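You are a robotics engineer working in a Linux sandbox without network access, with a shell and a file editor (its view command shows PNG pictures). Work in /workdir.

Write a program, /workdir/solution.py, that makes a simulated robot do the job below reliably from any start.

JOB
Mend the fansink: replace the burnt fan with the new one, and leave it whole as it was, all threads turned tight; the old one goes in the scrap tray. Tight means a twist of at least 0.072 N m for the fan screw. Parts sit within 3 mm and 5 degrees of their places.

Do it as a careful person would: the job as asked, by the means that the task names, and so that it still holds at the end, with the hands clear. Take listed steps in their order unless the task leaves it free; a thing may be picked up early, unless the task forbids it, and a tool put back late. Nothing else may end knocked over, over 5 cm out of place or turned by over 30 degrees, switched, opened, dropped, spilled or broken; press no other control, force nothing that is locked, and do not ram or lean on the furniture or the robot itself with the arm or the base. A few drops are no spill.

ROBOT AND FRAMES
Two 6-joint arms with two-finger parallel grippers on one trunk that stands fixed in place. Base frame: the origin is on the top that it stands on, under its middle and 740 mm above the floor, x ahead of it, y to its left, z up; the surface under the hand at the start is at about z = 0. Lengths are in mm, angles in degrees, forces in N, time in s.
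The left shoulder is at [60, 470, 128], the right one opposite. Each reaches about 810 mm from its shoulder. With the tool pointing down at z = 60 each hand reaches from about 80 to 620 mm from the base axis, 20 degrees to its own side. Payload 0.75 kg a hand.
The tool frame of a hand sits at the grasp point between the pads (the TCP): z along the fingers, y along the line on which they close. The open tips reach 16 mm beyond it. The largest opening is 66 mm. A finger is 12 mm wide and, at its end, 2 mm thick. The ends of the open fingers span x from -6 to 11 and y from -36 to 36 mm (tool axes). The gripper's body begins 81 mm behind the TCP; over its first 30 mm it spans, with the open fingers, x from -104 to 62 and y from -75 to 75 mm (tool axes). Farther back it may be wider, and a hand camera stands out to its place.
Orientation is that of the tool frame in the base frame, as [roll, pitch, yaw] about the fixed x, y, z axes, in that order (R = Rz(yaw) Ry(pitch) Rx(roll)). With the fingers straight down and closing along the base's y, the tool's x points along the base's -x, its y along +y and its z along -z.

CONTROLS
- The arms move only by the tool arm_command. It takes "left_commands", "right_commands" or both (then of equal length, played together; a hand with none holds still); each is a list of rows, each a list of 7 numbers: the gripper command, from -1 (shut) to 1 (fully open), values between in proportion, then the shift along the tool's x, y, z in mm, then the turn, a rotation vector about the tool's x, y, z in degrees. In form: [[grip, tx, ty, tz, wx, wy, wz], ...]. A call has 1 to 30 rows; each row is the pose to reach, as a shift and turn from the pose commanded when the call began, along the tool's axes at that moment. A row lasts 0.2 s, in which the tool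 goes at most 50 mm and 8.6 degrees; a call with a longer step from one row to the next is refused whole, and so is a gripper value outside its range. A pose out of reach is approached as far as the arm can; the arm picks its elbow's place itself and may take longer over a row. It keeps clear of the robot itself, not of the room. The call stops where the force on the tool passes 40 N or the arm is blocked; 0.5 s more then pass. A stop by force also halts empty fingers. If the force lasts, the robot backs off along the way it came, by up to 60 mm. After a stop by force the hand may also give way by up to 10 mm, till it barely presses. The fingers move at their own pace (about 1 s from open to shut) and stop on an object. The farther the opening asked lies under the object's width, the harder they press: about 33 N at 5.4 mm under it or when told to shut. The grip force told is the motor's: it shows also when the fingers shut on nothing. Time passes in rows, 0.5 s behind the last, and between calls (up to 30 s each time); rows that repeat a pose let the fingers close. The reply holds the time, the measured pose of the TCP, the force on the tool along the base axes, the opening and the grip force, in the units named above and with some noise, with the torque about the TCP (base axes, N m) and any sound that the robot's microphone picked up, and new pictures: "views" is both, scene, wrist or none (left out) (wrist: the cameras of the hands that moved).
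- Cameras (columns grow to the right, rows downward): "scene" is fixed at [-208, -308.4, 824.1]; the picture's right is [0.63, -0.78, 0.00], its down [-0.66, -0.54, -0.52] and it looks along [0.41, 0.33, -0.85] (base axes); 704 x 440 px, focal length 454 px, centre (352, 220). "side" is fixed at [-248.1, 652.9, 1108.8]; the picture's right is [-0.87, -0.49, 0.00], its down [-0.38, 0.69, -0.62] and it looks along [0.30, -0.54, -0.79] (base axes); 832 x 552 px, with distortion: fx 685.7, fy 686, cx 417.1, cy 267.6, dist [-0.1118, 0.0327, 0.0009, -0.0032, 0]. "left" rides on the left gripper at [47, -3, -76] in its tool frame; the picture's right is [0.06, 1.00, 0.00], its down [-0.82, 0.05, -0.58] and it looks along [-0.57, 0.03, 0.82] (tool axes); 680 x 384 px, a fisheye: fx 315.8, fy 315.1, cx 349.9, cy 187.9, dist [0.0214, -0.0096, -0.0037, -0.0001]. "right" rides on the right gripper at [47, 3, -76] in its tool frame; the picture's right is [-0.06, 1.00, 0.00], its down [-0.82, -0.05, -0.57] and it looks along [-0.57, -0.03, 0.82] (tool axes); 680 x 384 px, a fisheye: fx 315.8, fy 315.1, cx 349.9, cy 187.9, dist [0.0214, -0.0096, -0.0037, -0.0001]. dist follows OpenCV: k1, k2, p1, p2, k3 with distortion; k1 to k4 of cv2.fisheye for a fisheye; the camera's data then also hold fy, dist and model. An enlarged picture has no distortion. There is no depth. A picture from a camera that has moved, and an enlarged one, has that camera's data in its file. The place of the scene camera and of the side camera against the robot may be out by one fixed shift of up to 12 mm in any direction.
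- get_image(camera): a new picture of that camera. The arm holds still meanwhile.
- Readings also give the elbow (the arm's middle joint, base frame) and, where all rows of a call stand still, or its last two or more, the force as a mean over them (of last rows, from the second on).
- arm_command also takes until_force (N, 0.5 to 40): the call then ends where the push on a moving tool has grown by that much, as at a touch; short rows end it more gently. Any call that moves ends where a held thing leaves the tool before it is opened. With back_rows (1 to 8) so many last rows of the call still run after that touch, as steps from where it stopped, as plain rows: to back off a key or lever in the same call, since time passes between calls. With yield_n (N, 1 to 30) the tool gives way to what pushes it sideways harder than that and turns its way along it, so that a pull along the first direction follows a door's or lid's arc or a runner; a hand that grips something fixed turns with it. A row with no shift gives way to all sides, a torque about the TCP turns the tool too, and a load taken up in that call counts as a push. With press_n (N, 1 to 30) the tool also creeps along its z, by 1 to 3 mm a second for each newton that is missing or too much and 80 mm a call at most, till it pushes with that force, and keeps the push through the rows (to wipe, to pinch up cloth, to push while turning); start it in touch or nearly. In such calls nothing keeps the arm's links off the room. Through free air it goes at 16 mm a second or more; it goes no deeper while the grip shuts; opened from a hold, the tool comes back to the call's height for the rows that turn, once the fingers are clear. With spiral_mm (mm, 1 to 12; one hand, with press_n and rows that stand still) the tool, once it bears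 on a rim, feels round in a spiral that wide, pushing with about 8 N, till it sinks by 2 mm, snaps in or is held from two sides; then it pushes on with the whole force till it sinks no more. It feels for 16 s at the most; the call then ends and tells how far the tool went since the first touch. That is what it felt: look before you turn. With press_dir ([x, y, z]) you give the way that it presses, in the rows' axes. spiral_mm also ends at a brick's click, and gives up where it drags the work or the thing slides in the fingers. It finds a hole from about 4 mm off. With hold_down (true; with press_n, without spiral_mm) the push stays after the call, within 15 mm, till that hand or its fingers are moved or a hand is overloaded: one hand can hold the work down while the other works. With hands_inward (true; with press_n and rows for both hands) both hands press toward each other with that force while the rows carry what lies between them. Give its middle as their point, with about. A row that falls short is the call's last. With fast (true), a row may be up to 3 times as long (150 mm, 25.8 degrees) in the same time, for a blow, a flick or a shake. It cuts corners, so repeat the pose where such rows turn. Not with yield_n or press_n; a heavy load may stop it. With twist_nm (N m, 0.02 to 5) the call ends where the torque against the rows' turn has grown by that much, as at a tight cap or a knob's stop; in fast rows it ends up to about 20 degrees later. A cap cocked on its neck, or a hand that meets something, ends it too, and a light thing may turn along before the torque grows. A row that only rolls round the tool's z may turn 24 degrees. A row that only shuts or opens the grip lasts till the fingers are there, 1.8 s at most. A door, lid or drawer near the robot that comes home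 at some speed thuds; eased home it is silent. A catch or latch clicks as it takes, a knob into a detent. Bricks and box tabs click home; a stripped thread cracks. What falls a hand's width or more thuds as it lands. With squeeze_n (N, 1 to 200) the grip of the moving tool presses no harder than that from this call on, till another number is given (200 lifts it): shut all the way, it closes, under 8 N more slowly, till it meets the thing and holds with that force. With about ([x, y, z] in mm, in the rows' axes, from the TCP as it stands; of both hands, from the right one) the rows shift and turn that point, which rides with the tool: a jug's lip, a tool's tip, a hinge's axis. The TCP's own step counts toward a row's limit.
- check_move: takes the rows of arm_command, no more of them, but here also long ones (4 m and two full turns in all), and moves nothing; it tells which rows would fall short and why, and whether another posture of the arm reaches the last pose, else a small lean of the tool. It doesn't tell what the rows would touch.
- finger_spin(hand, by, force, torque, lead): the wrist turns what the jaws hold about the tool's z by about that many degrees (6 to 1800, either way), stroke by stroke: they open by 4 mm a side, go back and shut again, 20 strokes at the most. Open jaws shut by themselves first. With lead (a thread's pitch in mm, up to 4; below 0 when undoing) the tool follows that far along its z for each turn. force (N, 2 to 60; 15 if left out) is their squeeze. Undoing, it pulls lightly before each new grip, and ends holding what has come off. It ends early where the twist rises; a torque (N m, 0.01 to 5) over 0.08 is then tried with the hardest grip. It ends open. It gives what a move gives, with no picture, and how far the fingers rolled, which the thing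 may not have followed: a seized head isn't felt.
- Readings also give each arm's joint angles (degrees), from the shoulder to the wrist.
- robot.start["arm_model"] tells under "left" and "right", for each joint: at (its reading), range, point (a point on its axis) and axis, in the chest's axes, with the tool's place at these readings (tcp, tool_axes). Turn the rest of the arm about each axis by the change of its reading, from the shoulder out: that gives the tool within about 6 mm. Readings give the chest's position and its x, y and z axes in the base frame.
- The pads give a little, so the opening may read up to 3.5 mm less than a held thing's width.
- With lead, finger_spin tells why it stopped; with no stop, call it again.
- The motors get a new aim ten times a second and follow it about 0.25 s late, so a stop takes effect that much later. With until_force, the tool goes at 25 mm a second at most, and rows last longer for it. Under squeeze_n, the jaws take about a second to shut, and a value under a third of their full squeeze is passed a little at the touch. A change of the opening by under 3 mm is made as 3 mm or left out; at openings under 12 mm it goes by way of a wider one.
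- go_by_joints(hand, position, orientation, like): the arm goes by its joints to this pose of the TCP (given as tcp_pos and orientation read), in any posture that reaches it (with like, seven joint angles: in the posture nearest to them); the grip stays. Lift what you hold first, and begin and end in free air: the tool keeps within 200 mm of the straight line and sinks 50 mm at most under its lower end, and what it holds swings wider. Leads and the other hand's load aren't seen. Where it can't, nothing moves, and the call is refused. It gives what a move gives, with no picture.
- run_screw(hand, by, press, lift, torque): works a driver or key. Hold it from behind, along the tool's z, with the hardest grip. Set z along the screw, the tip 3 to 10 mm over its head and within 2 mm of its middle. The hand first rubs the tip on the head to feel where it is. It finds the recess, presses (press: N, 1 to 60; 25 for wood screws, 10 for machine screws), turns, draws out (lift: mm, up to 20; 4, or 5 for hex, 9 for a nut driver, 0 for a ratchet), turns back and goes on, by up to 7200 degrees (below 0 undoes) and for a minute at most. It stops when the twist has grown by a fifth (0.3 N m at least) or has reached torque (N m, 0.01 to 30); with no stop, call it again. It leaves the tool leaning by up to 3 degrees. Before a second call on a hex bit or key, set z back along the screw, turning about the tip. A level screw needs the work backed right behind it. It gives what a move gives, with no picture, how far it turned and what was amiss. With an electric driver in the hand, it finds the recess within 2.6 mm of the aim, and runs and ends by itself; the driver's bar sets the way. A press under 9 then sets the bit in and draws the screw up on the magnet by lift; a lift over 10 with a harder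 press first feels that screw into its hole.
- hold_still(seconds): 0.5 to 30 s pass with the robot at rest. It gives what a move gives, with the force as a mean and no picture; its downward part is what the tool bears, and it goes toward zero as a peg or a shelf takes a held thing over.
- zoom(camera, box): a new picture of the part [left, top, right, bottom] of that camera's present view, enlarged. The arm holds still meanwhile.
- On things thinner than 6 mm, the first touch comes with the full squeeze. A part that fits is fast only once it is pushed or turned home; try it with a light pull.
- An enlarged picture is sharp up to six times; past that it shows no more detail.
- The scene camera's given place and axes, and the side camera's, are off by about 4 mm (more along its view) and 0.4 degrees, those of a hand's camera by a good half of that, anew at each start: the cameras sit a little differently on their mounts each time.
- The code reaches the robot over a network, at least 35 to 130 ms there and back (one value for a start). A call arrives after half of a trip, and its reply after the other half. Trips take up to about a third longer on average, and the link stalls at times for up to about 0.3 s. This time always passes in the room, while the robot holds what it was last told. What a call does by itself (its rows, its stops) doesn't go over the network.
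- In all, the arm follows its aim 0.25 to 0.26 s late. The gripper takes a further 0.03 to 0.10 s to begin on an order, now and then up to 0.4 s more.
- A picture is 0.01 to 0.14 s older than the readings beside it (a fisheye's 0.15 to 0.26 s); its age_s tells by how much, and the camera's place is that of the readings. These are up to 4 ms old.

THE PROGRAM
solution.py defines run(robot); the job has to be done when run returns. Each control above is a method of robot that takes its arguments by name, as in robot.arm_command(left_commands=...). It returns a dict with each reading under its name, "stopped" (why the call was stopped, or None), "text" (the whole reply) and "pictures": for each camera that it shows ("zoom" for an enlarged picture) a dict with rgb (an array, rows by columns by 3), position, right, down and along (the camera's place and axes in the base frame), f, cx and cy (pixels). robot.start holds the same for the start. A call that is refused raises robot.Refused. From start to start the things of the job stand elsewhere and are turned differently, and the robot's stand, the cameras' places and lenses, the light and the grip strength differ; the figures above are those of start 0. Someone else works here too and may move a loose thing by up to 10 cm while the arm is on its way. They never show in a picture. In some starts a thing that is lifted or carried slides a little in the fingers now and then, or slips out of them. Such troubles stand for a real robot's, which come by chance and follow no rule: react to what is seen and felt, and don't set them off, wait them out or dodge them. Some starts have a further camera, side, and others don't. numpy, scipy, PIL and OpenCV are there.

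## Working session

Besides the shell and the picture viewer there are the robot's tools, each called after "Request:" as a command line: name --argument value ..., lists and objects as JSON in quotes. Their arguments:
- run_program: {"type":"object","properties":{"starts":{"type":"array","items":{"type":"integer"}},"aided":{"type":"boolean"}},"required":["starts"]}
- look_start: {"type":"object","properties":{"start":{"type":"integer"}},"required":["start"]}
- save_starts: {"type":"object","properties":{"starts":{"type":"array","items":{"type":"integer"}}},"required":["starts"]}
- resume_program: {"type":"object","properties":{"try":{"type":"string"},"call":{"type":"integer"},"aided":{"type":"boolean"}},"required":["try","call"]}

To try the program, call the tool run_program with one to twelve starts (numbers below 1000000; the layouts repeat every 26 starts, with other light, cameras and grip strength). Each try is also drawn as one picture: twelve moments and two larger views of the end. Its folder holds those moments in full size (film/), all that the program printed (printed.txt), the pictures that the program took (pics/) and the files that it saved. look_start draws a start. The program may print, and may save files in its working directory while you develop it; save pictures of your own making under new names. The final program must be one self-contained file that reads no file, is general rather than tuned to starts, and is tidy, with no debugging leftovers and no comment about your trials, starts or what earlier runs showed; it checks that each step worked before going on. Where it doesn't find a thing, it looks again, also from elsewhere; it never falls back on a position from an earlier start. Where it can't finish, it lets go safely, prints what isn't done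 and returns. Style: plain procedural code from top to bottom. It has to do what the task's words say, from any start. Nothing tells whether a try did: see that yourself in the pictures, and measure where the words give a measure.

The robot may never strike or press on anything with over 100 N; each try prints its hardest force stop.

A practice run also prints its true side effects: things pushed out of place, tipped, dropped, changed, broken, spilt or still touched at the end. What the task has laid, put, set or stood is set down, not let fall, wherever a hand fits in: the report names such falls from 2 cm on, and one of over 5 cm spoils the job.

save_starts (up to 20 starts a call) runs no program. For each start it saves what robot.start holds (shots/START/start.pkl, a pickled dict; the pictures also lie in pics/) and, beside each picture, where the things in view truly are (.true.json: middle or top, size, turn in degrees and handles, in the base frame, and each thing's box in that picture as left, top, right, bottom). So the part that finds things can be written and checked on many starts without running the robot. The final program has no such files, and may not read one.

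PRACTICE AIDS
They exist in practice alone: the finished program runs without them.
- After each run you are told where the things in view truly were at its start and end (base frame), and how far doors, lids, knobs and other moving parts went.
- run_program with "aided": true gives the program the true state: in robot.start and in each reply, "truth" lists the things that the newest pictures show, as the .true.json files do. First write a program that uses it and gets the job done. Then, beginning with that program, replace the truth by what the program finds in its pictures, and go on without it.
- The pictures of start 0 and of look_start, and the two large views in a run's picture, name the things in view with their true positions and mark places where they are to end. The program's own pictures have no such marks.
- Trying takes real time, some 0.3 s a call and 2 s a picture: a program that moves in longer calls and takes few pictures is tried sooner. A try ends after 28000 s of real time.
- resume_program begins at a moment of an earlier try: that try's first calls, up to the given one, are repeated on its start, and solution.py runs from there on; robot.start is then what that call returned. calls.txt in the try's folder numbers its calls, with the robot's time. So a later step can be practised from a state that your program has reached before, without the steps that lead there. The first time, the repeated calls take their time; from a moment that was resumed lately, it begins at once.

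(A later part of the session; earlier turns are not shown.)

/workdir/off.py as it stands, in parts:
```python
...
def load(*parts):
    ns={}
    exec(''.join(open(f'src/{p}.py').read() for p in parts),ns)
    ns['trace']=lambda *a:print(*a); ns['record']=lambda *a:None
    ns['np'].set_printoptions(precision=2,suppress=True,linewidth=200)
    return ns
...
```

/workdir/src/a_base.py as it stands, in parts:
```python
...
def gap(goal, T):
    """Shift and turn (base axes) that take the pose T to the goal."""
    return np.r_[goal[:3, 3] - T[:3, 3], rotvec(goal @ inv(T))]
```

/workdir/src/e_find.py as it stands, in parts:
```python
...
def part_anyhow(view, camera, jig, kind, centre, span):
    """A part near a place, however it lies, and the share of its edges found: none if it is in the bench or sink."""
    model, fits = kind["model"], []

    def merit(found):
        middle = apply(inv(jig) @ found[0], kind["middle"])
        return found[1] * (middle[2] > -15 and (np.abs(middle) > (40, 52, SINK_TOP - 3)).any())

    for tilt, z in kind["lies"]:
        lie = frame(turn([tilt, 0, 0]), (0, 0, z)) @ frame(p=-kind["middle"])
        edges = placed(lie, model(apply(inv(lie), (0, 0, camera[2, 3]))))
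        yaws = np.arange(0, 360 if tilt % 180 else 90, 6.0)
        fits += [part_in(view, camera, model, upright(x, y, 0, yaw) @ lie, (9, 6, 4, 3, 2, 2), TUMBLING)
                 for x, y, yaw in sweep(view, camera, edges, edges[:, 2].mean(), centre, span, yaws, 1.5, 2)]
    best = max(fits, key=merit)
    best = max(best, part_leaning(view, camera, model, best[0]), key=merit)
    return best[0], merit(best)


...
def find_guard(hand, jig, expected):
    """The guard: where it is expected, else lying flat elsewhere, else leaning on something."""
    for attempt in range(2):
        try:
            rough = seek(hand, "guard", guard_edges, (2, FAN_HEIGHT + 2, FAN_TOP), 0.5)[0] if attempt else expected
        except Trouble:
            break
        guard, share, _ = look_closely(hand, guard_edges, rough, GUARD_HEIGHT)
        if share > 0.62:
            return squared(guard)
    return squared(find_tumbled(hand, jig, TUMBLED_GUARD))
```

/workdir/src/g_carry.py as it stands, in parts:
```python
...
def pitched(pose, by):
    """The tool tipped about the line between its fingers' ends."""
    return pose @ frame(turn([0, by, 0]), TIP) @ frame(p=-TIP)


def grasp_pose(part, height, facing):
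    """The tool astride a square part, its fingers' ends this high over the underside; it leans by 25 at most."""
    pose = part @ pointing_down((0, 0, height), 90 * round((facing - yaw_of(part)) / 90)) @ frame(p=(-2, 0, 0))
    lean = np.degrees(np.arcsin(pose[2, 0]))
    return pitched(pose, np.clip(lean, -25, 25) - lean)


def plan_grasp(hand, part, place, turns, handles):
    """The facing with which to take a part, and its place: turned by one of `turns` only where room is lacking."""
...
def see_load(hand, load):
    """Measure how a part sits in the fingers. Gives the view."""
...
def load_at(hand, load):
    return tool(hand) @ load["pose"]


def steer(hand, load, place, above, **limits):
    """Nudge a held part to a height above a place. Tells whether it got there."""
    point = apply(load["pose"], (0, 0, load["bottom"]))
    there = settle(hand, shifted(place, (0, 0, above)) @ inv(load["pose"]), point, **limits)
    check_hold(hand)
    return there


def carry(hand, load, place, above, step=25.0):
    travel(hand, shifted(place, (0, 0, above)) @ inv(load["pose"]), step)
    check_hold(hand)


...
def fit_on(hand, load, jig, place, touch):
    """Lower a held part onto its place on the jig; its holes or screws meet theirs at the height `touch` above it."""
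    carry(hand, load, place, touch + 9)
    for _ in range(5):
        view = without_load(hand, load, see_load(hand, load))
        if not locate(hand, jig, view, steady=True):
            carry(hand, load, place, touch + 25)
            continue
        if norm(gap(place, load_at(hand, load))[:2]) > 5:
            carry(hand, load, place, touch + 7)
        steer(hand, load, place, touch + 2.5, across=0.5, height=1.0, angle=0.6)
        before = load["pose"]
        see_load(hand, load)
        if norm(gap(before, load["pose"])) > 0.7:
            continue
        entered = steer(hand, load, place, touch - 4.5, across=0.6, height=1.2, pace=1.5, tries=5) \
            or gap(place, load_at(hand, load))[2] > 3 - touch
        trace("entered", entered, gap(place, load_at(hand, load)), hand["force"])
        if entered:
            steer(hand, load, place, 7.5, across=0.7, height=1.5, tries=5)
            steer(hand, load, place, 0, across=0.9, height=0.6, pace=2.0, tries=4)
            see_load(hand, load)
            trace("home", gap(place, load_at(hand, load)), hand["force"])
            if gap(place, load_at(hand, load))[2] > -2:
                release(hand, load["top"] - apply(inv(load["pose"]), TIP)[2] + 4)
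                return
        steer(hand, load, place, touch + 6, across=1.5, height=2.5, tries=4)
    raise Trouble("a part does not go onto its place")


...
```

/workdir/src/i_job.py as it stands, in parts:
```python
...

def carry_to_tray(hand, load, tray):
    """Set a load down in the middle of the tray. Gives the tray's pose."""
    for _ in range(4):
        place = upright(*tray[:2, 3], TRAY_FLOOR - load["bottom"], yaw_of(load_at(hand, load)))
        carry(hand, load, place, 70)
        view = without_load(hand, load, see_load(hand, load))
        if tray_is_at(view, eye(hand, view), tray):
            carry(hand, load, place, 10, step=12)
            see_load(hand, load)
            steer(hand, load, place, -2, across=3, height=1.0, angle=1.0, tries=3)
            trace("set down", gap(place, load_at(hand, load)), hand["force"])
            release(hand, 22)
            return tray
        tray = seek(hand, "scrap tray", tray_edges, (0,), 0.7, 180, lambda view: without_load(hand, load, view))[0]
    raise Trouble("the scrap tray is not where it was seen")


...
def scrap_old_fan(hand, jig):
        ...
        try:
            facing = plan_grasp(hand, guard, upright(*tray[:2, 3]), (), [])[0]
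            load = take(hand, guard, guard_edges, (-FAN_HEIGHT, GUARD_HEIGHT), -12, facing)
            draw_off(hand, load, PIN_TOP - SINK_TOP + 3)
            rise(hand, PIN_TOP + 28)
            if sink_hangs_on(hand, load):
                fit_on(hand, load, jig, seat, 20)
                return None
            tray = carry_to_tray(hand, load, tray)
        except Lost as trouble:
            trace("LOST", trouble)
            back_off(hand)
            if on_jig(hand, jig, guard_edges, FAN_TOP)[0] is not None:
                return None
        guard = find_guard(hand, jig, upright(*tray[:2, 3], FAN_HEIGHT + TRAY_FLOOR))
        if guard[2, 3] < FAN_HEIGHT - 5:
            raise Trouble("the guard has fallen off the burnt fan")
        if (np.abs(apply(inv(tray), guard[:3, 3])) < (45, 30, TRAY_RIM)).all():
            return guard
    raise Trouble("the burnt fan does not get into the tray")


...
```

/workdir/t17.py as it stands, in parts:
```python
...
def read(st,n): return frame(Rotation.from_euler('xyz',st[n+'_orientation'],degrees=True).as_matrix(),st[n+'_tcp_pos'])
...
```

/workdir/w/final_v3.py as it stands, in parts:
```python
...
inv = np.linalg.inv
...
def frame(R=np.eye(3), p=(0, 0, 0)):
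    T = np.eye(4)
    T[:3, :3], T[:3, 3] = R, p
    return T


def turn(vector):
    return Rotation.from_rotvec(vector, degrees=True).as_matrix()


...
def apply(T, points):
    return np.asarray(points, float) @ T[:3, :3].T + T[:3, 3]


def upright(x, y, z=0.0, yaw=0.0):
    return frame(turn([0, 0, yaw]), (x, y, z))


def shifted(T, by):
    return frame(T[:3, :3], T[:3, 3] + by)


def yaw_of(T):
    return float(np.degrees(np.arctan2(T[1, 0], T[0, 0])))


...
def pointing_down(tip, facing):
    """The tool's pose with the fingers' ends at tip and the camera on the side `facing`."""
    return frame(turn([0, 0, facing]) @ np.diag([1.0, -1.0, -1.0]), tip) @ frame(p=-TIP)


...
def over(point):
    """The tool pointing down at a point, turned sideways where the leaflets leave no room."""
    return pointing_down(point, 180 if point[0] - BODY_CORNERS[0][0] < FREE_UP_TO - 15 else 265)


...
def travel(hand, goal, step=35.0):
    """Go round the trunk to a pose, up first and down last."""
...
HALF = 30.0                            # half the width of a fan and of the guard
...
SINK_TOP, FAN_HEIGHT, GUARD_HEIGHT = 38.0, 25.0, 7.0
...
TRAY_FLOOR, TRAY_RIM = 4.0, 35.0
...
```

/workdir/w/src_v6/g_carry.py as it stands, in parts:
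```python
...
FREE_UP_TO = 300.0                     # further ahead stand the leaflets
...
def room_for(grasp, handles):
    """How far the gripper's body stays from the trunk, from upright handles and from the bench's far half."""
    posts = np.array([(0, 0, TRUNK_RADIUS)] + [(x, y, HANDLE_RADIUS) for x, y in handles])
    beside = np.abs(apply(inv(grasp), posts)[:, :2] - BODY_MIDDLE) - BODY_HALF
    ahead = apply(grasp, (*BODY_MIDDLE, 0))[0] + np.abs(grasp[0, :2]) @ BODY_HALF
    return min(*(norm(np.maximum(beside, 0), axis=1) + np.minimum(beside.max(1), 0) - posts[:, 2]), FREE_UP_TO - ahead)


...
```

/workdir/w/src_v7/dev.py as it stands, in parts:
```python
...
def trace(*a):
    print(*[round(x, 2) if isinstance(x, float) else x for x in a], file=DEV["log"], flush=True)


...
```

```bash
cd /workdir; cp -r src w/src_v8; awk '/^DROP/{f=1} f' runs/071_start16/log.txt | grep -v "^look" | cut -c1-230 | head -70
```

```text
DROP 109.0 [122.97  66.94 102.16]
LOST a part slipped out of the fingers
mount left 0.94 [ 47.15  -2.63 -73.58] [ 0.55  0.49  1.96  0.02  0.06 -0.29]
locate 0.77 [-0.29 -0.53 -0.41  0.25 -0.06 -0.01] tip in jig [ -0.02  -1.85 109.5 ]
on jig guard_edges 0.36 [ 0.92 -2.66 -3.22  0.    0.   -0.13]
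mount left 0.98 [ 47.12  -2.64 -73.55] [ 0.52  0.48  1.99  0.03  0.08 -0.29]
locate 0.71 [ 0.05 -0.08  0.22  0.06 -0.12 -0.01] tip in jig [ -0.69   2.14 119.84]
on jig guard_edges 0.35 [ 0.76  0.32 -0.84  0.   -0.   -0.08]
closely guard_edges 0.21 [ 73.95 239.72  22.23] 87.01
seek guard 0.46 [102.22  10.36  48.29] 86.0
seek guard 0.69 [212.96 195.63  63.9 ] 68.34
closely guard_edges 0.3 [223.56 172.98  65.34] 68.01
tumbled? 0.79 [101.55  14.46  77.68] 37.58 [('w fan', 134, -119, 13, -91, 0), ('guard', 98, 24, 78, -94, 37)]
tumbled 0.81 [103.56  13.29  77.61] 37.22
plan 174.56 0 -5.44
NOTE t 310.3 left tip [ 94.58  12.62 113.48] w 66.0 None ["left hand out of reach, approached as far as the arm can: row 8 (row 8: the arm would meet the robot's body; short by 4.0 mm and 0.0 degrees)"]
take 0.7 [-0.86 -0.87  0.36  0.23 -0.13 -0.1 ]
  settle left -8 [  3.55   0.22 -25.95] [0.33 0.3  0.12] [-0.03  0.84  0.4  -0.28 -0.38  0.24]
  settle left -7 [  0.71  -0.35 -24.07] [0.17 0.22 0.02] [-0.18  0.67  0.18 -0.03 -0.19 -0.05]
  settle left -6 [  1.06   0.07 -20.1 ] [-0.16  0.24  0.31] [-0.22  0.63  0.18  0.17 -0.19  0.03]
  settle left -5 [ -0.11   0.4  -17.43] [-0.26  0.16 -0.06] [-0.16  0.64  0.3   0.18 -0.34  0.11]
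  settle left -4 [ -0.2   -0.63 -14.76] [-0.19  0.07 -0.25] [-0.12  0.84  0.1   0.21 -0.15 -0.04]
  settle left -3 [ -0.21  -0.72 -14.46] [-0.18  0.07 -0.15] [-0.04  0.68  0.29  0.04 -0.38  0.07]
NOTE t 316.7 left tip [ 98.82  13.52 100.99] w 66.0 None ["left hand out of reach, approached as far as the arm can: row 1 (row 1: the arm would meet the robot's body; short by 3.0 mm and 0.0 degrees)"]
  settle left -2 [ -0.29  -0.85 -14.26] [-0.27  0.08 -0.2 ] [-0.04  0.78  0.4   0.04 -0.15  0.14]
  settle left -1 [ -0.2   -0.85 -14.07] [-0.27  0.08 -0.2 ] [-0.02  0.84  0.29  0.04 -0.21  0.16]
  settle left 0 [ -0.2   -0.85 -13.97] [-0.27  0.08 -0.2 ] [-0.05  0.84  0.3   0.02 -0.38  0.12]
  settle left 1 [ -0.19  -0.98 -13.77] [-0.36  0.08 -0.24] [-0.05  0.84  0.4  -0.01 -0.38  0.13]
  settle left 2 [ -0.19  -1.09 -13.57] [-0.36  0.08 -0.25] [-0.06  0.84  0.35 -0.03 -0.38  0.15]
  settle left 3 [ -0.19  -1.09 -13.37] [-0.36  0.09 -0.25] [-0.06  0.84  0.29 -0.04 -0.38  0.11]
  settle left 4 [ -0.2   -1.18 -13.27] [-0.36  0.09 -0.15] [-0.06  0.84  0.3  -0.03 -0.38  0.23]
  settle left 5 [ -0.2   -1.18 -13.07] [-0.36  0.09 -0.15] [-0.08  0.84  0.27  0.01 -0.38  0.13]
  settle left 6 [ -0.19  -1.31 -12.98] [-0.45  0.09 -0.19] [-0.07  0.84  0.4  -0.02 -0.38  0.16]
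  settle left 7 [ -0.39  -1.31 -12.88] [-0.44  0.09 -0.2 ] [-0.07  0.84  0.32 -0.04 -0.38  0.17]
  settle left 8 [ -0.39  -1.41 -12.78] [-0.44  0.09 -0.2 ] [-0.    0.84  0.32  0.   -0.38  0.22]
  settle left 9 [ -0.39  -1.41 -12.68] [-0.44  0.09 -0.2 ] [-0.    0.84  0.32 -0.   -0.38  0.23]
  settle left 10 [ -0.39  -1.41 -12.58] [-0.44  0.09 -0.2 ] [-0.    0.84  0.32 -0.01 -0.38  0.23]
  settle left 11 [ -0.38  -1.54 -12.39] [-0.54  0.1  -0.24] [-0.    0.84  0.39 -0.03 -0.38  0.24]
  settle left 12 [ -0.19  -1.64 -12.29] [-0.54  0.1  -0.24] [-0.03  0.84  0.33 -0.05 -0.38  0.2 ]
LOST the fingers missed a part
mount left 0.96 [ 47.14  -2.64 -73.48] [ 0.54  0.48  2.06  0.03  0.05 -0.29]
locate 0.73 [-0.2  -0.3   0.14  0.09  0.02  0.02] tip in jig [  1.71   0.51 106.35]
on jig guard_edges 0.33 [ 1.05 -0.04 -3.39 -0.    0.   -0.01]
mount left 0.99 [ 47.13  -2.63 -73.56] [ 0.53  0.48  1.98  0.02  0.08 -0.29]
locate 0.72 [ 0.22  0.05 -0.08 -0.02 -0.04  0.08] tip in jig [  0.25   0.9  120.25]
on jig guard_edges 0.36 [ 0.99 -2.45 -1.74 -0.    0.   -0.03]
closely guard_edges 0.14 [  5.05 226.29  33.38] 87.23
seek guard 0.4 [108.11  10.5   62.75] 31.68
seek guard 0.55 [207.49 199.98  43.67] 71.15
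closely guard_edges 0.35 [220.12 201.8   62.31] 68.31
tumbled? 0.79 [101.54  14.07  77.35] 37.31 [('w fan', 134, -119, 13, -91, 0), ('guard', 98, 24, 78, -94, 37)]
tumbled 0.84 [103.63  13.06  77.79] 37.22
plan 174.67 0 -5.33
NOTE t 379.2 left tip [ 96.52  13.05 111.  ] w 66.0 None ["left hand out of reach, approached as far as the arm can: row 8 (row 8: the arm would meet the robot's body; short by 3.0 mm and 0.0 degrees)"]
take 0.68 [-0.73 -0.86  0.33  0.51  0.23  0.04]
  settle left -7 [  2.4   -0.54 -23.58] [ 0.78  0.24 -0.17] [ 0.03  0.84  0.4  -0.16 -0.38  0.24]
  settle left -6 [  0.1   -1.17 -21.79] [0.29 0.36 0.06] [-0.17  0.83 -0.19 -0.14 -0.29  0.04]
  settle left -5 [  0.09  -0.77 -19.32] [-0.05  0.38  0.07] [-0.18  0.69 -0.24  0.13 -0.38  0.02]
NOTE t 383.4 left tip [ 98.7   13.05 106.35] w 66.0 None ["left hand out of reach, approached as far as the arm can: row 1 (row 1: the arm would meet the robot's body; short by 4.0 mm and 0.0 degrees)"]
  settle left -4 [  0.09  -0.66 -19.42] [-0.05  0.38  0.07] [-0.21  0.65  0.06  0.14 -0.18  0.14]
NOTE t 384.2 left tip [ 98.72  12.82 106.35] w 66.0 None ["left hand out of reach, approached as far as the arm can: row 1 (row 1: the arm would meet the robot's body; short by 4.0 mm and 0.0 degrees)"]
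  settle left -3 [  0.08  -0.44 -19.42] [0.04 0.38 0.11] [-0.21  0.66  0.16  0.14 -0.38  0.1 ]
NOTE t 385.0 left tip [ 98.71  12.73 106.45] w 66.0 None ["left hand out of reach, approached as far as the arm can: row 1 (row 1: the arm would meet the robot's body; short by 3.0 mm and 0.0 degrees)"]
  settle left -2 [  0.08  -0.34 -19.52] [0.03 0.38 0.02] [-0.21  0.81  0.27  0.23 -0.38  0.07]
  settle left -1 [ -0.12   0.06 -19.32] [0.03 0.38 0.02] [-0.25  0.84  0.39  0.28 -0.25  0.02]
  settle left 0 [ -0.03   0.16 -19.32] [0.03 0.38 0.02] [-0.21  0.84  0.32  0.28 -0.38  0.04]
  settle left 1 [  0.     0.3  -19.42] [0.12 0.27 0.06] [-0.23  0.84  0.36  0.28 -0.35  0.1 ]
  settle left 2 [  0.     0.4  -19.42] [0.12 0.27 0.06] [-0.2   0.84  0.31  0.28 -0.38  0.1 ]
  settle left 3 [  0.27   1.06 -19.42] [0.3  0.26 0.15] [-0.27  0.84  0.3   0.28 -0.25  0.08]
  settle left 4 [  0.37   1.11 -18.53] [0.13 0.27 0.15] [-0.28  0.73  0.4   0.28 -0.38  0.13]
```

```bash
cd /workdir; for s in 10 11 12; do echo "== $s"; awk '/^DROP/{f=1} f' runs/071_start$s/log.txt | grep -E "^(DROP|NOTE|seek|tumbled|closely|plan|take|LOST|TROUBLE|on jig)" | cut -c1-200 | head -24; done
```

```text
== 10
DROP 250.14 [ 70.67 175.68 102.04]
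LOST a part slipped out of the fingers
on jig guard_edges 0.48 [-0.65 -0.7   1.31 -0.    0.    0.07]
on jig guard_edges 0.46 [-1.92  0.85 -1.59  0.    0.    0.01]
closely guard_edges 0.24 [ 88.07 151.53  29.49] 88.32
seek guard 0.44 [ 83.43 170.66   7.01] 4.34
seek guard 0.5 [ 90.27 169.57   2.43] 8.4
seek guard 0.41 [109.17 147.14  57.22] 30.37
seek guard 0.41 [ 80.67 181.2    8.29] 84.03
tumbled? 0.74 [101.06 -44.5   64.19] 32.36 [('w fan', 134, -285, 13, -27, 0), ('guard', 88, 179, 33, -85, 67)]
tumbled 0.56 [ 94.28 -54.25  43.52] 28.96
tumbled? 0.66 [ 98.3  -56.96  53.05] 40.89 [('w fan', 134, -285, 13, -27, 0), ('guard', 88, 179, 33, -85, 67)]
tumbled 0.65 [ 98.13 -28.9   38.58] 34.86
tumbled? 0.72 [243.88 128.61  21.56] 3.56 [('w fan', 134, -285, 13, -27, 0), ('guard', 88, 179, 33, -85, 67)]
NOTE t 352.9 left tip [262.13 124.01 167.75] w 66.0 stopped in row 15 (left hand): the force on the tool passed its limit at 40 N (the readings are from after the stop); the commanded pose is now the 
tumbled 0.55 [234.21 112.68  14.38] 30.55
NOTE t 362.4 left tip [198.75 -40.06 193.45] w 66.0 None ['left hand out of reach, approached as far as the arm can: row 15 (row 15: the arm is stretched; short by 6.0 mm and 0.0 degrees)']
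tumbled? 0.71 [105.83 -31.68  41.44] 5.49 [('w fan', 134, -285, 13, -27, 0), ('guard', 88, 179, 33, -85, 67)]
tumbled 0.6 [100.39 -56.1   44.75] 22.16
TROUBLE the guard was not found
== 11
DROP 175.32 [101.75 160.78 104.39]
LOST a part slipped out of the fingers
on jig guard_edges 0.48 [-3.23 -0.26  1.24  0.   -0.   -0.05]
on jig guard_edges 0.49 [-0.96  0.54 -1.81 -0.    0.   -0.13]
closely guard_edges 0.24 [113.35 261.8   20.62] 67.23
seek guard 0.38 [145.87 127.09   4.53] 52.56
seek guard 0.43 [118.17 149.26  67.98] 64.36
seek guard 0.4 [148.69 125.61  65.2 ] 88.28
seek guard 0.36 [136.71 134.69  60.98] 20.19
tumbled? 0.77 [141.85 126.92  38.3 ] 43.06 [('w fan', 114, -269, 13, 38, 0), ('guard', 138, 126, 40, -86, 43)]
tumbled 0.69 [139.25 128.46  36.56] 41.93
plan 183.19 0 3.19
NOTE t 358.7 left tip [138.1  121.31  88.67] w 66.1 stopped in row 18 (left hand): the force on the tool passed its limit at 40 N (the readings are from after the stop); the commanded pose is now the 
take 0.79 [ 0.64 -2.07  2.46 -0.38  1.01  0.14]
LOST the fingers missed a part
on jig guard_edges 0.48 [-2.97 -0.17  0.61  0.   -0.   -0.1 ]
on jig guard_edges 0.49 [-1.2  -2.8   3.27  0.   -0.   -0.12]
closely guard_edges 0.22 [110.38 260.71  24.38] 67.24
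seek guard 0.4 [137.35 101.62   1.04] -0.36
seek guard 0.46 [119.32 148.43  66.84] 64.55
seek guard 0.34 [137.7  124.83  28.91] 63.6
seek guard 0.38 [136.55 133.14  58.76] 20.1
tumbled? 0.79 [141.82 126.58  38.41] 42.95 [('w fan', 114, -269, 13, 38, 0), ('guard', 138, 126, 40, -86, 43)]
tumbled 0.73 [139.33 128.39  36.41] 42.01
== 12
DROP 225.54 [ 73.28 186.71 105.31]
LOST a part slipped out of the fingers
on jig guard_edges 0.47 [-2.38 -0.7   0.41  0.    0.    0.25]
on jig guard_edges 0.48 [-1.42  0.56 -2.44 -0.    0.    0.23]
closely guard_edges 0.23 [ -2.09 211.83  30.24] 75.21
seek guard 0.56 [202.42 241.8   70.4 ] 76.53
closely guard_edges 0.33 [218.7  239.    65.46] 76.6
tumbled? 0.64 [113.13  -6.19  43.46] 19.13 [('w fan', 165, -188, 13, 69, 0), ('guard', 141, 147, 30, -89, 90)]
tumbled 0.58 [101.02  21.15  40.76] 35.99
tumbled? 0.56 [104.76  22.51  66.07] 19.83 [('w fan', 165, -188, 13, 69, 0), ('guard', 141, 147, 30, -89, 90)]
tumbled 0.57 [106.13  20.26  57.67] 20.04
tumbled? 0.55 [241.16 241.42   1.34] 8.63 [('w fan', 165, -188, 13, 69, 0), ('guard', 141, 147, 30, -89, 90)]
NOTE t 329.4 left tip [260.12 236.47 139.18] w 66.0 stopped in row 16 (left hand): the force on the tool passed its limit at 40 N (the readings are from after the stop); the commanded pose is now the 
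tumbled 0.46 [261.52 221.28  46.74] 25.81
tumbled? 0.4 [ 160.29 -186.18  -14.44] 8.94 [('w fan', 165, -188, 13, 69, 0), ('guard', 141, 147, 30, -89, 90)]
TROUBLE the guard was not found
```

```bash
cd /workdir; python3 - <<'E'
import glob,json
seen=set()
for d in sorted(glob.glob('shots/*'),key=lambda s:int(s.split('/')[1])):
    out={}
    for p in glob.glob(d+'/pics/*.true.json')+glob.glob(d+'/*.true.json'):
        T=json.load(open(p))
        T=T if isinstance(T,list) else T.get('things',T)
        for t in T:
            if any(k in t['name'] for k in ('leaf','sheet','card','manual')):
                out[t['name']]=(t.get('centre'),t.get('size'),t.get('yaw'),t.get('tilt'))
    print(d,out)
E
```

```text
shots/0 {'fansink leaflet': ([378.0, 196.0, 133.0], [420.0, 193.0, 265.0], -91.0, 0), 'cold plate leaflet': ([347.0, -264.0, 133.0], [420.0, 193.0, 265.0], 93.0, 0)}
shots/1 {'fansink leaflet': ([363.0, 201.0, 133.0], [420.0, 193.0, 265.0], -97.0, 0), 'cold plate leaflet': ([346.0, -258.0, 133.0], [420.0, 193.0, 265.0], 90.0, 0)}
shots/2 {'cold plate leaflet': ([336.0, -210.0, 133.0], [420.0, 193.0, 265.0], 90.0, 0), 'fansink leaflet': ([339.0, 281.0, 133.0], [420.0, 193.0, 265.0], -75.0, 0)}
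shots/3 {'cold plate leaflet': ([336.0, -210.0, 133.0], [420.0, 193.0, 265.0], 90.0, 0), 'fansink leaflet': ([290.0, 296.0, 133.0], [420.0, 193.0, 265.0], -93.0, 0)}
shots/4 {'fansink leaflet': ([340.0, 294.0, 133.0], [420.0, 193.0, 265.0], -74.0, 0), 'cold plate leaflet': ([336.0, -210.0, 133.0], [420.0, 193.0, 265.0], 90.0, 0)}
shots/6 {'cold plate leaflet': ([336.0, -210.0, 133.0], [420.0, 193.0, 265.0], 90.0, 0), 'fansink leaflet': ([330.0, 289.0, 133.0], [420.0, 193.0, 265.0], -101.0, 0)}
shots/7 {'cold plate leaflet': ([336.0, -210.0, 133.0], [420.0, 193.0, 265.0], 90.0, 0), 'fansink leaflet': ([276.0, 320.0, 133.0], [420.0, 193.0, 265.0], -96.0, 0)}
shots/8 {'cold plate leaflet': ([342.0, -212.0, 133.0], [420.0, 193.0, 265.0], 91.0, 0), 'fansink leaflet': ([347.0, 253.0, 133.0], [420.0, 193.0, 265.0], -75.0, 0)}
shots/9 {'fansink leaflet': ([306.0, 337.0, 133.0], [420.0, 193.0, 265.0], -80.0, 0), 'cold plate leaflet': ([336.0, -210.0, 133.0], [420.0, 193.0, 265.0], 90.0, 0)}
shots/10 {'cold plate leaflet': ([349.0, -267.0, 133.0], [420.0, 193.0, 265.0], 93.0, 0), 'fansink leaflet': ([303.0, 244.0, 133.0], [420.0, 193.0, 265.0], -94.0, 0)}
shots/11 {'cold plate leaflet': ([336.0, -210.0, 133.0], [420.0, 193.0, 265.0], 90.0, 0), 'fansink leaflet': ([298.0, 258.0, 133.0], [420.0, 193.0, 265.0], -93.0, 0)}
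shots/12 {'fansink leaflet': ([291.0, 347.0, 133.0], [420.0, 193.0, 265.0], -101.0, 0), 'cold plate leaflet': ([336.0, -210.0, 133.0], [420.0, 193.0, 265.0], 90.0, 0)}
shots/13 {'cold plate leaflet': ([336.0, -210.0, 133.0], [420.0, 193.0, 265.0], 90.0, 0), 'fansink leaflet': ([338.0, 247.0, 133.0], [420.0, 193.0, 265.0], -80.0, 0)}
shots/16 {'cold plate leaflet': ([336.0, -210.0, 133.0], [420.0, 193.0, 265.0], 90.0, 0), 'fansink leaflet': ([317.0, 307.0, 133.0], [420.0, 193.0, 265.0], -111.0, 0)}
shots/17 {'cold plate leaflet': ([336.0, -210.0, 133.0], [420.0, 193.0, 265.0], 90.0, 0), 'fansink leaflet': ([298.0, 317.0, 133.0], [420.0, 193.0, 265.0], -96.0, 0)}
shots/19 {'fansink leaflet': ([316.0, 294.0, 133.0], [420.0, 193.0, 265.0], -74.0, 0), 'cold plate leaflet': ([336.0, -210.0, 133.0], [420.0, 193.0, 265.0], 90.0, 0)}
shots/21 {'fansink leaflet': ([340.0, 233.0, 133.0], [420.0, 193.0, 265.0], -88.0, 0), 'cold plate leaflet': ([336.0, -210.0, 133.0], [420.0, 193.0, 265.0], 90.0, 0)}
shots/22 {'fansink leaflet': ([306.0, 294.0, 133.0], [420.0, 193.0, 265.0], -84.0, 0), 'cold plate leaflet': ([336.0, -210.0, 133.0], [420.0, 193.0, 265.0], 90.0, 0)}
shots/23 {'fansink leaflet': ([281.0, 286.0, 133.0], [420.0, 193.0, 265.0], -91.0, 0), 'cold plate leaflet': ([336.0, -210.0, 133.0], [420.0, 193.0, 265.0], 90.0, 0)}
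shots/24 {'cold plate leaflet': ([336.0, -210.0, 133.0], [420.0, 193.0, 265.0], 90.0, 0), 'fansink leaflet': ([352.0, 264.0, 133.0], [420.0, 193.0, 265.0], -85.0, 0)}
shots/25 {'cold plate leaflet': ([336.0, -210.0, 133.0], [420.0, 193.0, 265.0], 90.0, 0), 'fansink leaflet': ([365.0, 296.0, 133.0], [420.0, 193.0, 265.0], -96.0, 0)}
shots/26 {'cold plate leaflet': ([347.0, -264.0, 133.0], [420.0, 193.0, 265.0], 92.0, 0), 'fansink leaflet': ([378.0, 196.0, 133.0], [420.0, 193.0, 265.0], -91.0, 0)}
shots/31 {'cold plate leaflet': ([336.0, -210.0, 133.0], [420.0, 193.0, 265.0], 90.0, 0), 'fansink leaflet': ([381.0, 242.0, 133.0], [420.0, 193.0, 265.0], -88.0, 0)}
shots/67 {'cold plate leaflet': ([336.0, -210.0, 133.0], [420.0, 193.0, 265.0], 90.0, 0), 'fansink leaflet': ([284.0, 320.0, 133.0], [420.0, 193.0, 265.0], -97.0, 0)}
```

```bash
cd /workdir; python3 - <<'E'
import glob,json
for d in sorted(glob.glob('shots/*'),key=lambda s:int(s.split('/')[1])):
    out={}
    for p in glob.glob(d+'/pics/*.true.json')+glob.glob(d+'/*.true.json'):
        T=json.load(open(p))
        T=T if isinstance(T,list) else T.get('things',T)
        for t in T:
            if any(k in t['name'] for k in ('tray','heat sink','new fan','driver')) and t.get('centre'):
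                out[t['name'][-8:]]=tuple(int(v) for v in t.get('centre')[:2])
    print(d,out)
E
grep -n "FREE_UP_TO\|over(" src/*.py
```

```text
shots/0 {'eat sink': (110, -50), 'new fan': (69, -186), 'rap tray': (139, 225), 'x driver': (602, 290), 'ewdriver': (-10, -283)}
shots/1 {'eat sink': (110, -50), 'new fan': (99, -233), 'rap tray': (104, 216), 'ewdriver': (-10, -283)}
shots/2 {'eat sink': (110, 0), 'new fan': (107, -288), 'rap tray': (96, 246), 'ewdriver': (-10, -233)}
shots/3 {'eat sink': (110, 0), 'new fan': (150, -161), 'x driver': (602, 340)}
shots/4 {'eat sink': (110, 0), 'new fan': (127, -157), 'rap tray': (81, 203), 'x driver': (601, 341)}
shots/6 {'eat sink': (110, 0), 'new fan': (99, -296), 'x driver': (602, 340)}
shots/7 {'eat sink': (110, 0), 'new fan': (162, -193), 'x driver': (602, 340)}
shots/8 {'eat sink': (110, 0), 'new fan': (91, -159), 'rap tray': (48, 204), 'ewdriver': (-10, -233), 'x driver': (602, 340)}
shots/9 {'eat sink': (110, 0), 'new fan': (127, -178), 'x driver': (601, 341), 'rap tray': (8, 173)}
shots/10 {'eat sink': (110, -50), 'new fan': (134, -285), 'ewdriver': (-10, -283), 'rap tray': (72, 170)}
shots/11 {'eat sink': (110, 0), 'new fan': (114, -269), 'ewdriver': (-10, -233), 'rap tray': (60, 229)}
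shots/12 {'eat sink': (110, 0), 'new fan': (165, -188), 'x driver': (601, 341), 'ewdriver': (-10, -233)}
shots/13 {'eat sink': (110, 0), 'new fan': (112, -232), 'ewdriver': (-10, -233), 'rap tray': (13, 253)}
shots/16 {'eat sink': (110, 0), 'new fan': (134, -119), 'rap tray': (30, 204), 'ewdriver': (-10, -233), 'x driver': (602, 340)}
shots/17 {'eat sink': (110, 0), 'new fan': (176, -150), 'x driver': (602, 340)}
shots/19 {'eat sink': (110, 0), 'new fan': (67, -248), 'x driver': (601, 341), 'rap tray': (45, 205)}
shots/21 {'eat sink': (110, 0), 'new fan': (142, -141), 'x driver': (602, 340), 'rap tray': (5, 248), 'ewdriver': (-10, -233)}
shots/22 {'eat sink': (110, 0), 'new fan': (124, -143), 'x driver': (601, 341)}
shots/23 {'eat sink': (110, 0), 'new fan': (153, -171), 'x driver': (601, 341), 'rap tray': (52, 222)}
shots/24 {'eat sink': (110, 0), 'new fan': (85, -207), 'rap tray': (76, 191), 'ewdriver': (-10, -233)}
shots/25 {'eat sink': (110, 0), 'new fan': (161, -246), 'rap tray': (129, 219)}
shots/26 {'eat sink': (110, -50), 'new fan': (69, -186), 'rap tray': (139, 225), 'ewdriver': (-10, -283), 'x driver': (602, 290)}
shots/31 {'eat sink': (110, 0), 'new fan': (117, -168), 'rap tray': (59, 185), 'x driver': (602, 340), 'ewdriver': (-10, -233)}
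shots/67 {'eat sink': (110, 0), 'new fan': (95, -197), 'x driver': (602, 340), 'ewdriver': (-10, -233)}
src/b_arm.py:11:FREE_UP_TO = 280.0                     # further ahead the leaflets stand in the gripper's way
src/b_arm.py:122:    return min(*clear, FREE_UP_TO - corners[:, 0].max(), corners[:, 2].min() - TRAY_RIM)
src/b_arm.py:125:def over(point):
src/b_arm.py:127:    return pointing_down(point, 180 if point[0] - BODY_CORNERS[0][0] < FREE_UP_TO - 15 else 265)
src/e_find.py:155:    travel(hand, over(apply(rough, (0, 0, top + 60))))
src/e_find.py:232:            travel(hand, over(middle + [20, 0, 100]))
src/h_driver.py:22:            if norm(cap - pose[:2, 3]) > 250 or cap[0] > FREE_UP_TO - 80:
```

```bash
cd /workdir; python3 - <<'E'
import re
def sub(path, a, b):
    s=open(path).read(); assert s.count(a)==1,(path,a,s.count(a)); open(path,'w').write(s.replace(a,b))
sub('src/e_find.py','''    """A part near a place, however it lies, and the share of its edges found: none if it is in the bench or sink."""
''','''    """A part near a place, however it lies, and the share of its edges found."""
''')
sub('src/e_find.py','''    def merit(found):
        middle = apply(inv(jig) @ found[0], kind["middle"])
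        return found[1] * (middle[2] > -15 and (np.abs(middle) > (40, 52, SINK_TOP - 3)).any())
''','''    def merit(found):
        """Nothing lies inside the bench, the heat sink or a leaflet."""
        middle = apply(found[0], kind["middle"])
        in_sink = (np.abs(apply(inv(jig), middle)) < (40, 52, SINK_TOP - 3)).all()
        return found[1] * (middle[2] > -15 and not in_sink and middle[0] < FREE_UP_TO - 60)
''')
sub('src/e_find.py','travel(hand, over(middle + [20, 0, 100]))','travel(hand, over(middle + [0, 0, 100]) @ frame(p=(-20, 0, 0)))')
sub('src/e_find.py','''            break
        guard, share, _ = look_closely''','''            break
        if rough[0, 3] > FREE_UP_TO - 100:             # that is the guard printed on a leaflet
            break
        guard, share, _ = look_closely''')
sub('src/g_carry.py','''def grasp_pose(part, height, facing):
    """The tool astride a square part, its fingers' ends this high over the underside; it leans by 25 at most."""
    pose = part @ pointing_down((0, 0, height), 90 * round((facing - yaw_of(part)) / 90)) @ frame(p=(-2, 0, 0))
    lean = np.degrees(np.arcsin(pose[2, 0]))
    return pitched(pose, np.clip(lean, -25, 25) - lean)
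''','''def eased(pose, most):
    """The tool tipped back until it leans by no more than `most`."""
    lean = np.degrees(np.arcsin(pose[2, 0]))
    return pitched(pose, np.clip(lean, -most, most) - lean)


def grasp_pose(part, height, facing):
    """The tool astride a square part, its fingers' ends this high over the underside; it leans where there is room."""
    pose = part @ pointing_down((0, 0, height), 90 * round((facing - yaw_of(part)) / 90)) @ frame(p=(-2, 0, 0))
    needed = min(room_for(eased(pose, 0)), 40) - 2
    return next(eased(pose, most) for most in (25, 17, 9, 0) if room_for(eased(pose, most)) > needed)
''')
sub('src/i_job.py','''def carry_to_tray(hand, load, tray):
    """Set a load down in the middle of the tray. Gives the tray's pose."""
    for _ in range(4):
        place = upright(*tray[:2, 3], TRAY_FLOOR - load["bottom"], yaw_of(load_at(hand, load)))
        carry(hand, load, place, 70)
''','''def place_in_tray(hand, load, tray):
    """A load's place in the middle of the tray; one that hangs askew comes down on its lowest edge."""
    level = upright(*tray[:2, 3], 0, yaw_of(load_at(hand, load)))
    place = eased(level @ inv(load["pose"]), 8) @ load["pose"]
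    lowest = apply(place, (0, 0, load["bottom"]))[2] - HALF * np.abs(place[2, :2]).sum()
    return shifted(place, (0, 0, TRAY_FLOOR - lowest))


def carry_to_tray(hand, load, tray):
    """Set a load down in the middle of the tray. Gives the tray's pose."""
    for _ in range(4):
        place = place_in_tray(hand, load, tray)
        carry(hand, load, place, 70)
''')
sub('src/i_job.py','''    for _ in range(4):
        try:
            facing = plan_grasp(hand, guard, upright(*tray[:2, 3]), (), [])[0]''','''    for _ in range(5):
        set_down = False
        try:
            facing = plan_grasp(hand, guard, upright(*tray[:2, 3]), (), [])[0]''')
sub('src/i_job.py','''            tray = carry_to_tray(hand, load, tray)
''','''            tray, set_down = carry_to_tray(hand, load, tray), True
''')
sub('src/i_job.py','''        if (np.abs(apply(inv(tray), guard[:3, 3])) < (45, 30, TRAY_RIM)).all():''','''        if set_down and (np.abs(apply(inv(tray), guard[:3, 3])) < (45, 30, TRAY_RIM)).all():''')
E
cat > t101.py <<'E'
exec(open('w/final_v3.py').read().split('# ---------------------------------------------------------------- the arms')[0])
import glob
src="".join(open(p).read() for p in sorted(glob.glob("src/[a-z]_*.py")))
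exec(src)
np.set_printoptions(precision=1,suppress=True)
for x,y,z,t in ((100,13,75,-37),(138,126,36,43),(60,230,30,45),(60,230,30,-45),(110,0,63,0),(110,0,63,20),(139,225,29,10)):
    part=frame(turn([0,t,0]),(x,y,z))
    print((x,y,z,t),[(round(float(np.degrees(np.arcsin(grasp_pose(part,h,180)[2,0]))),1),round(room_for(grasp_pose(part,h,180)))) for h in (17,13,0,-12)])
E
python3 t101.py
```

```text
(100, 13, 75, -37) [(0.0, 9), (0.0, 12), (0.0, 20), (0.0, 27)]
(138, 126, 36, 43) [(-0.0, 25), (-0.0, 28), (-0.0, 37), (-0.0, 45)]
(60, 230, 30, 45) [(25.0, 50), (25.0, 47), (17.0, 56), (17.0, 47)]
(60, 230, 30, -45) [(-25.0, 70), (-25.0, 67), (-25.0, 58), (-25.0, 50)]
(110, 0, 63, 0) [(0.0, 30), (0.0, 30), (0.0, 30), (0.0, 30)]
(110, 0, 63, 20) [(17.0, 34), (20.0, 33), (20.0, 37), (20.0, 41)]
(139, 225, 29, 10) [(-0.0, 32), (-0.0, 33), (-0.0, 35), (-0.0, 37)]
```

```bash
cd /workdir; python3 - <<'E'
def sub(path, a, b):
    s=open(path).read(); assert s.count(a)==1,(path,a,s.count(a)); open(path,'w').write(s.replace(a,b))
sub('src/i_job.py','''        place = place_in_tray(hand, load, tray)
        carry(hand, load, place, 70)
''','''        carry(hand, load, place_in_tray(hand, load, tray), 70)
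''')
sub('src/i_job.py','''            carry(hand, load, place, 10, step=12)
            see_load(hand, load)
            steer(hand, load, place, -2, across=3, height=1.0, angle=1.0, tries=3)
            trace("set down", gap(place, load_at(hand, load)), hand["force"])
''','''            carry(hand, load, place_in_tray(hand, load, tray), 12, step=12)
            see_load(hand, load)
            steer(hand, load, place_in_tray(hand, load, tray), -2, across=3, height=1.0, angle=1.0, tries=3)
            trace("set down", gap(place_in_tray(hand, load, tray), load_at(hand, load)), hand["force"])
''')
E
echo 'STAGE, SPAN, SEED, UNTIL, WATCH = "scrap_old_fan",(60,260),0,"s2.pkl",("finger guard","fan screw","burnt fan")' > w/inj.py; ./mk.sh "w/inj.py x20.py"
```

```text
undefined {'inspect', 'zlib'} unused []
```

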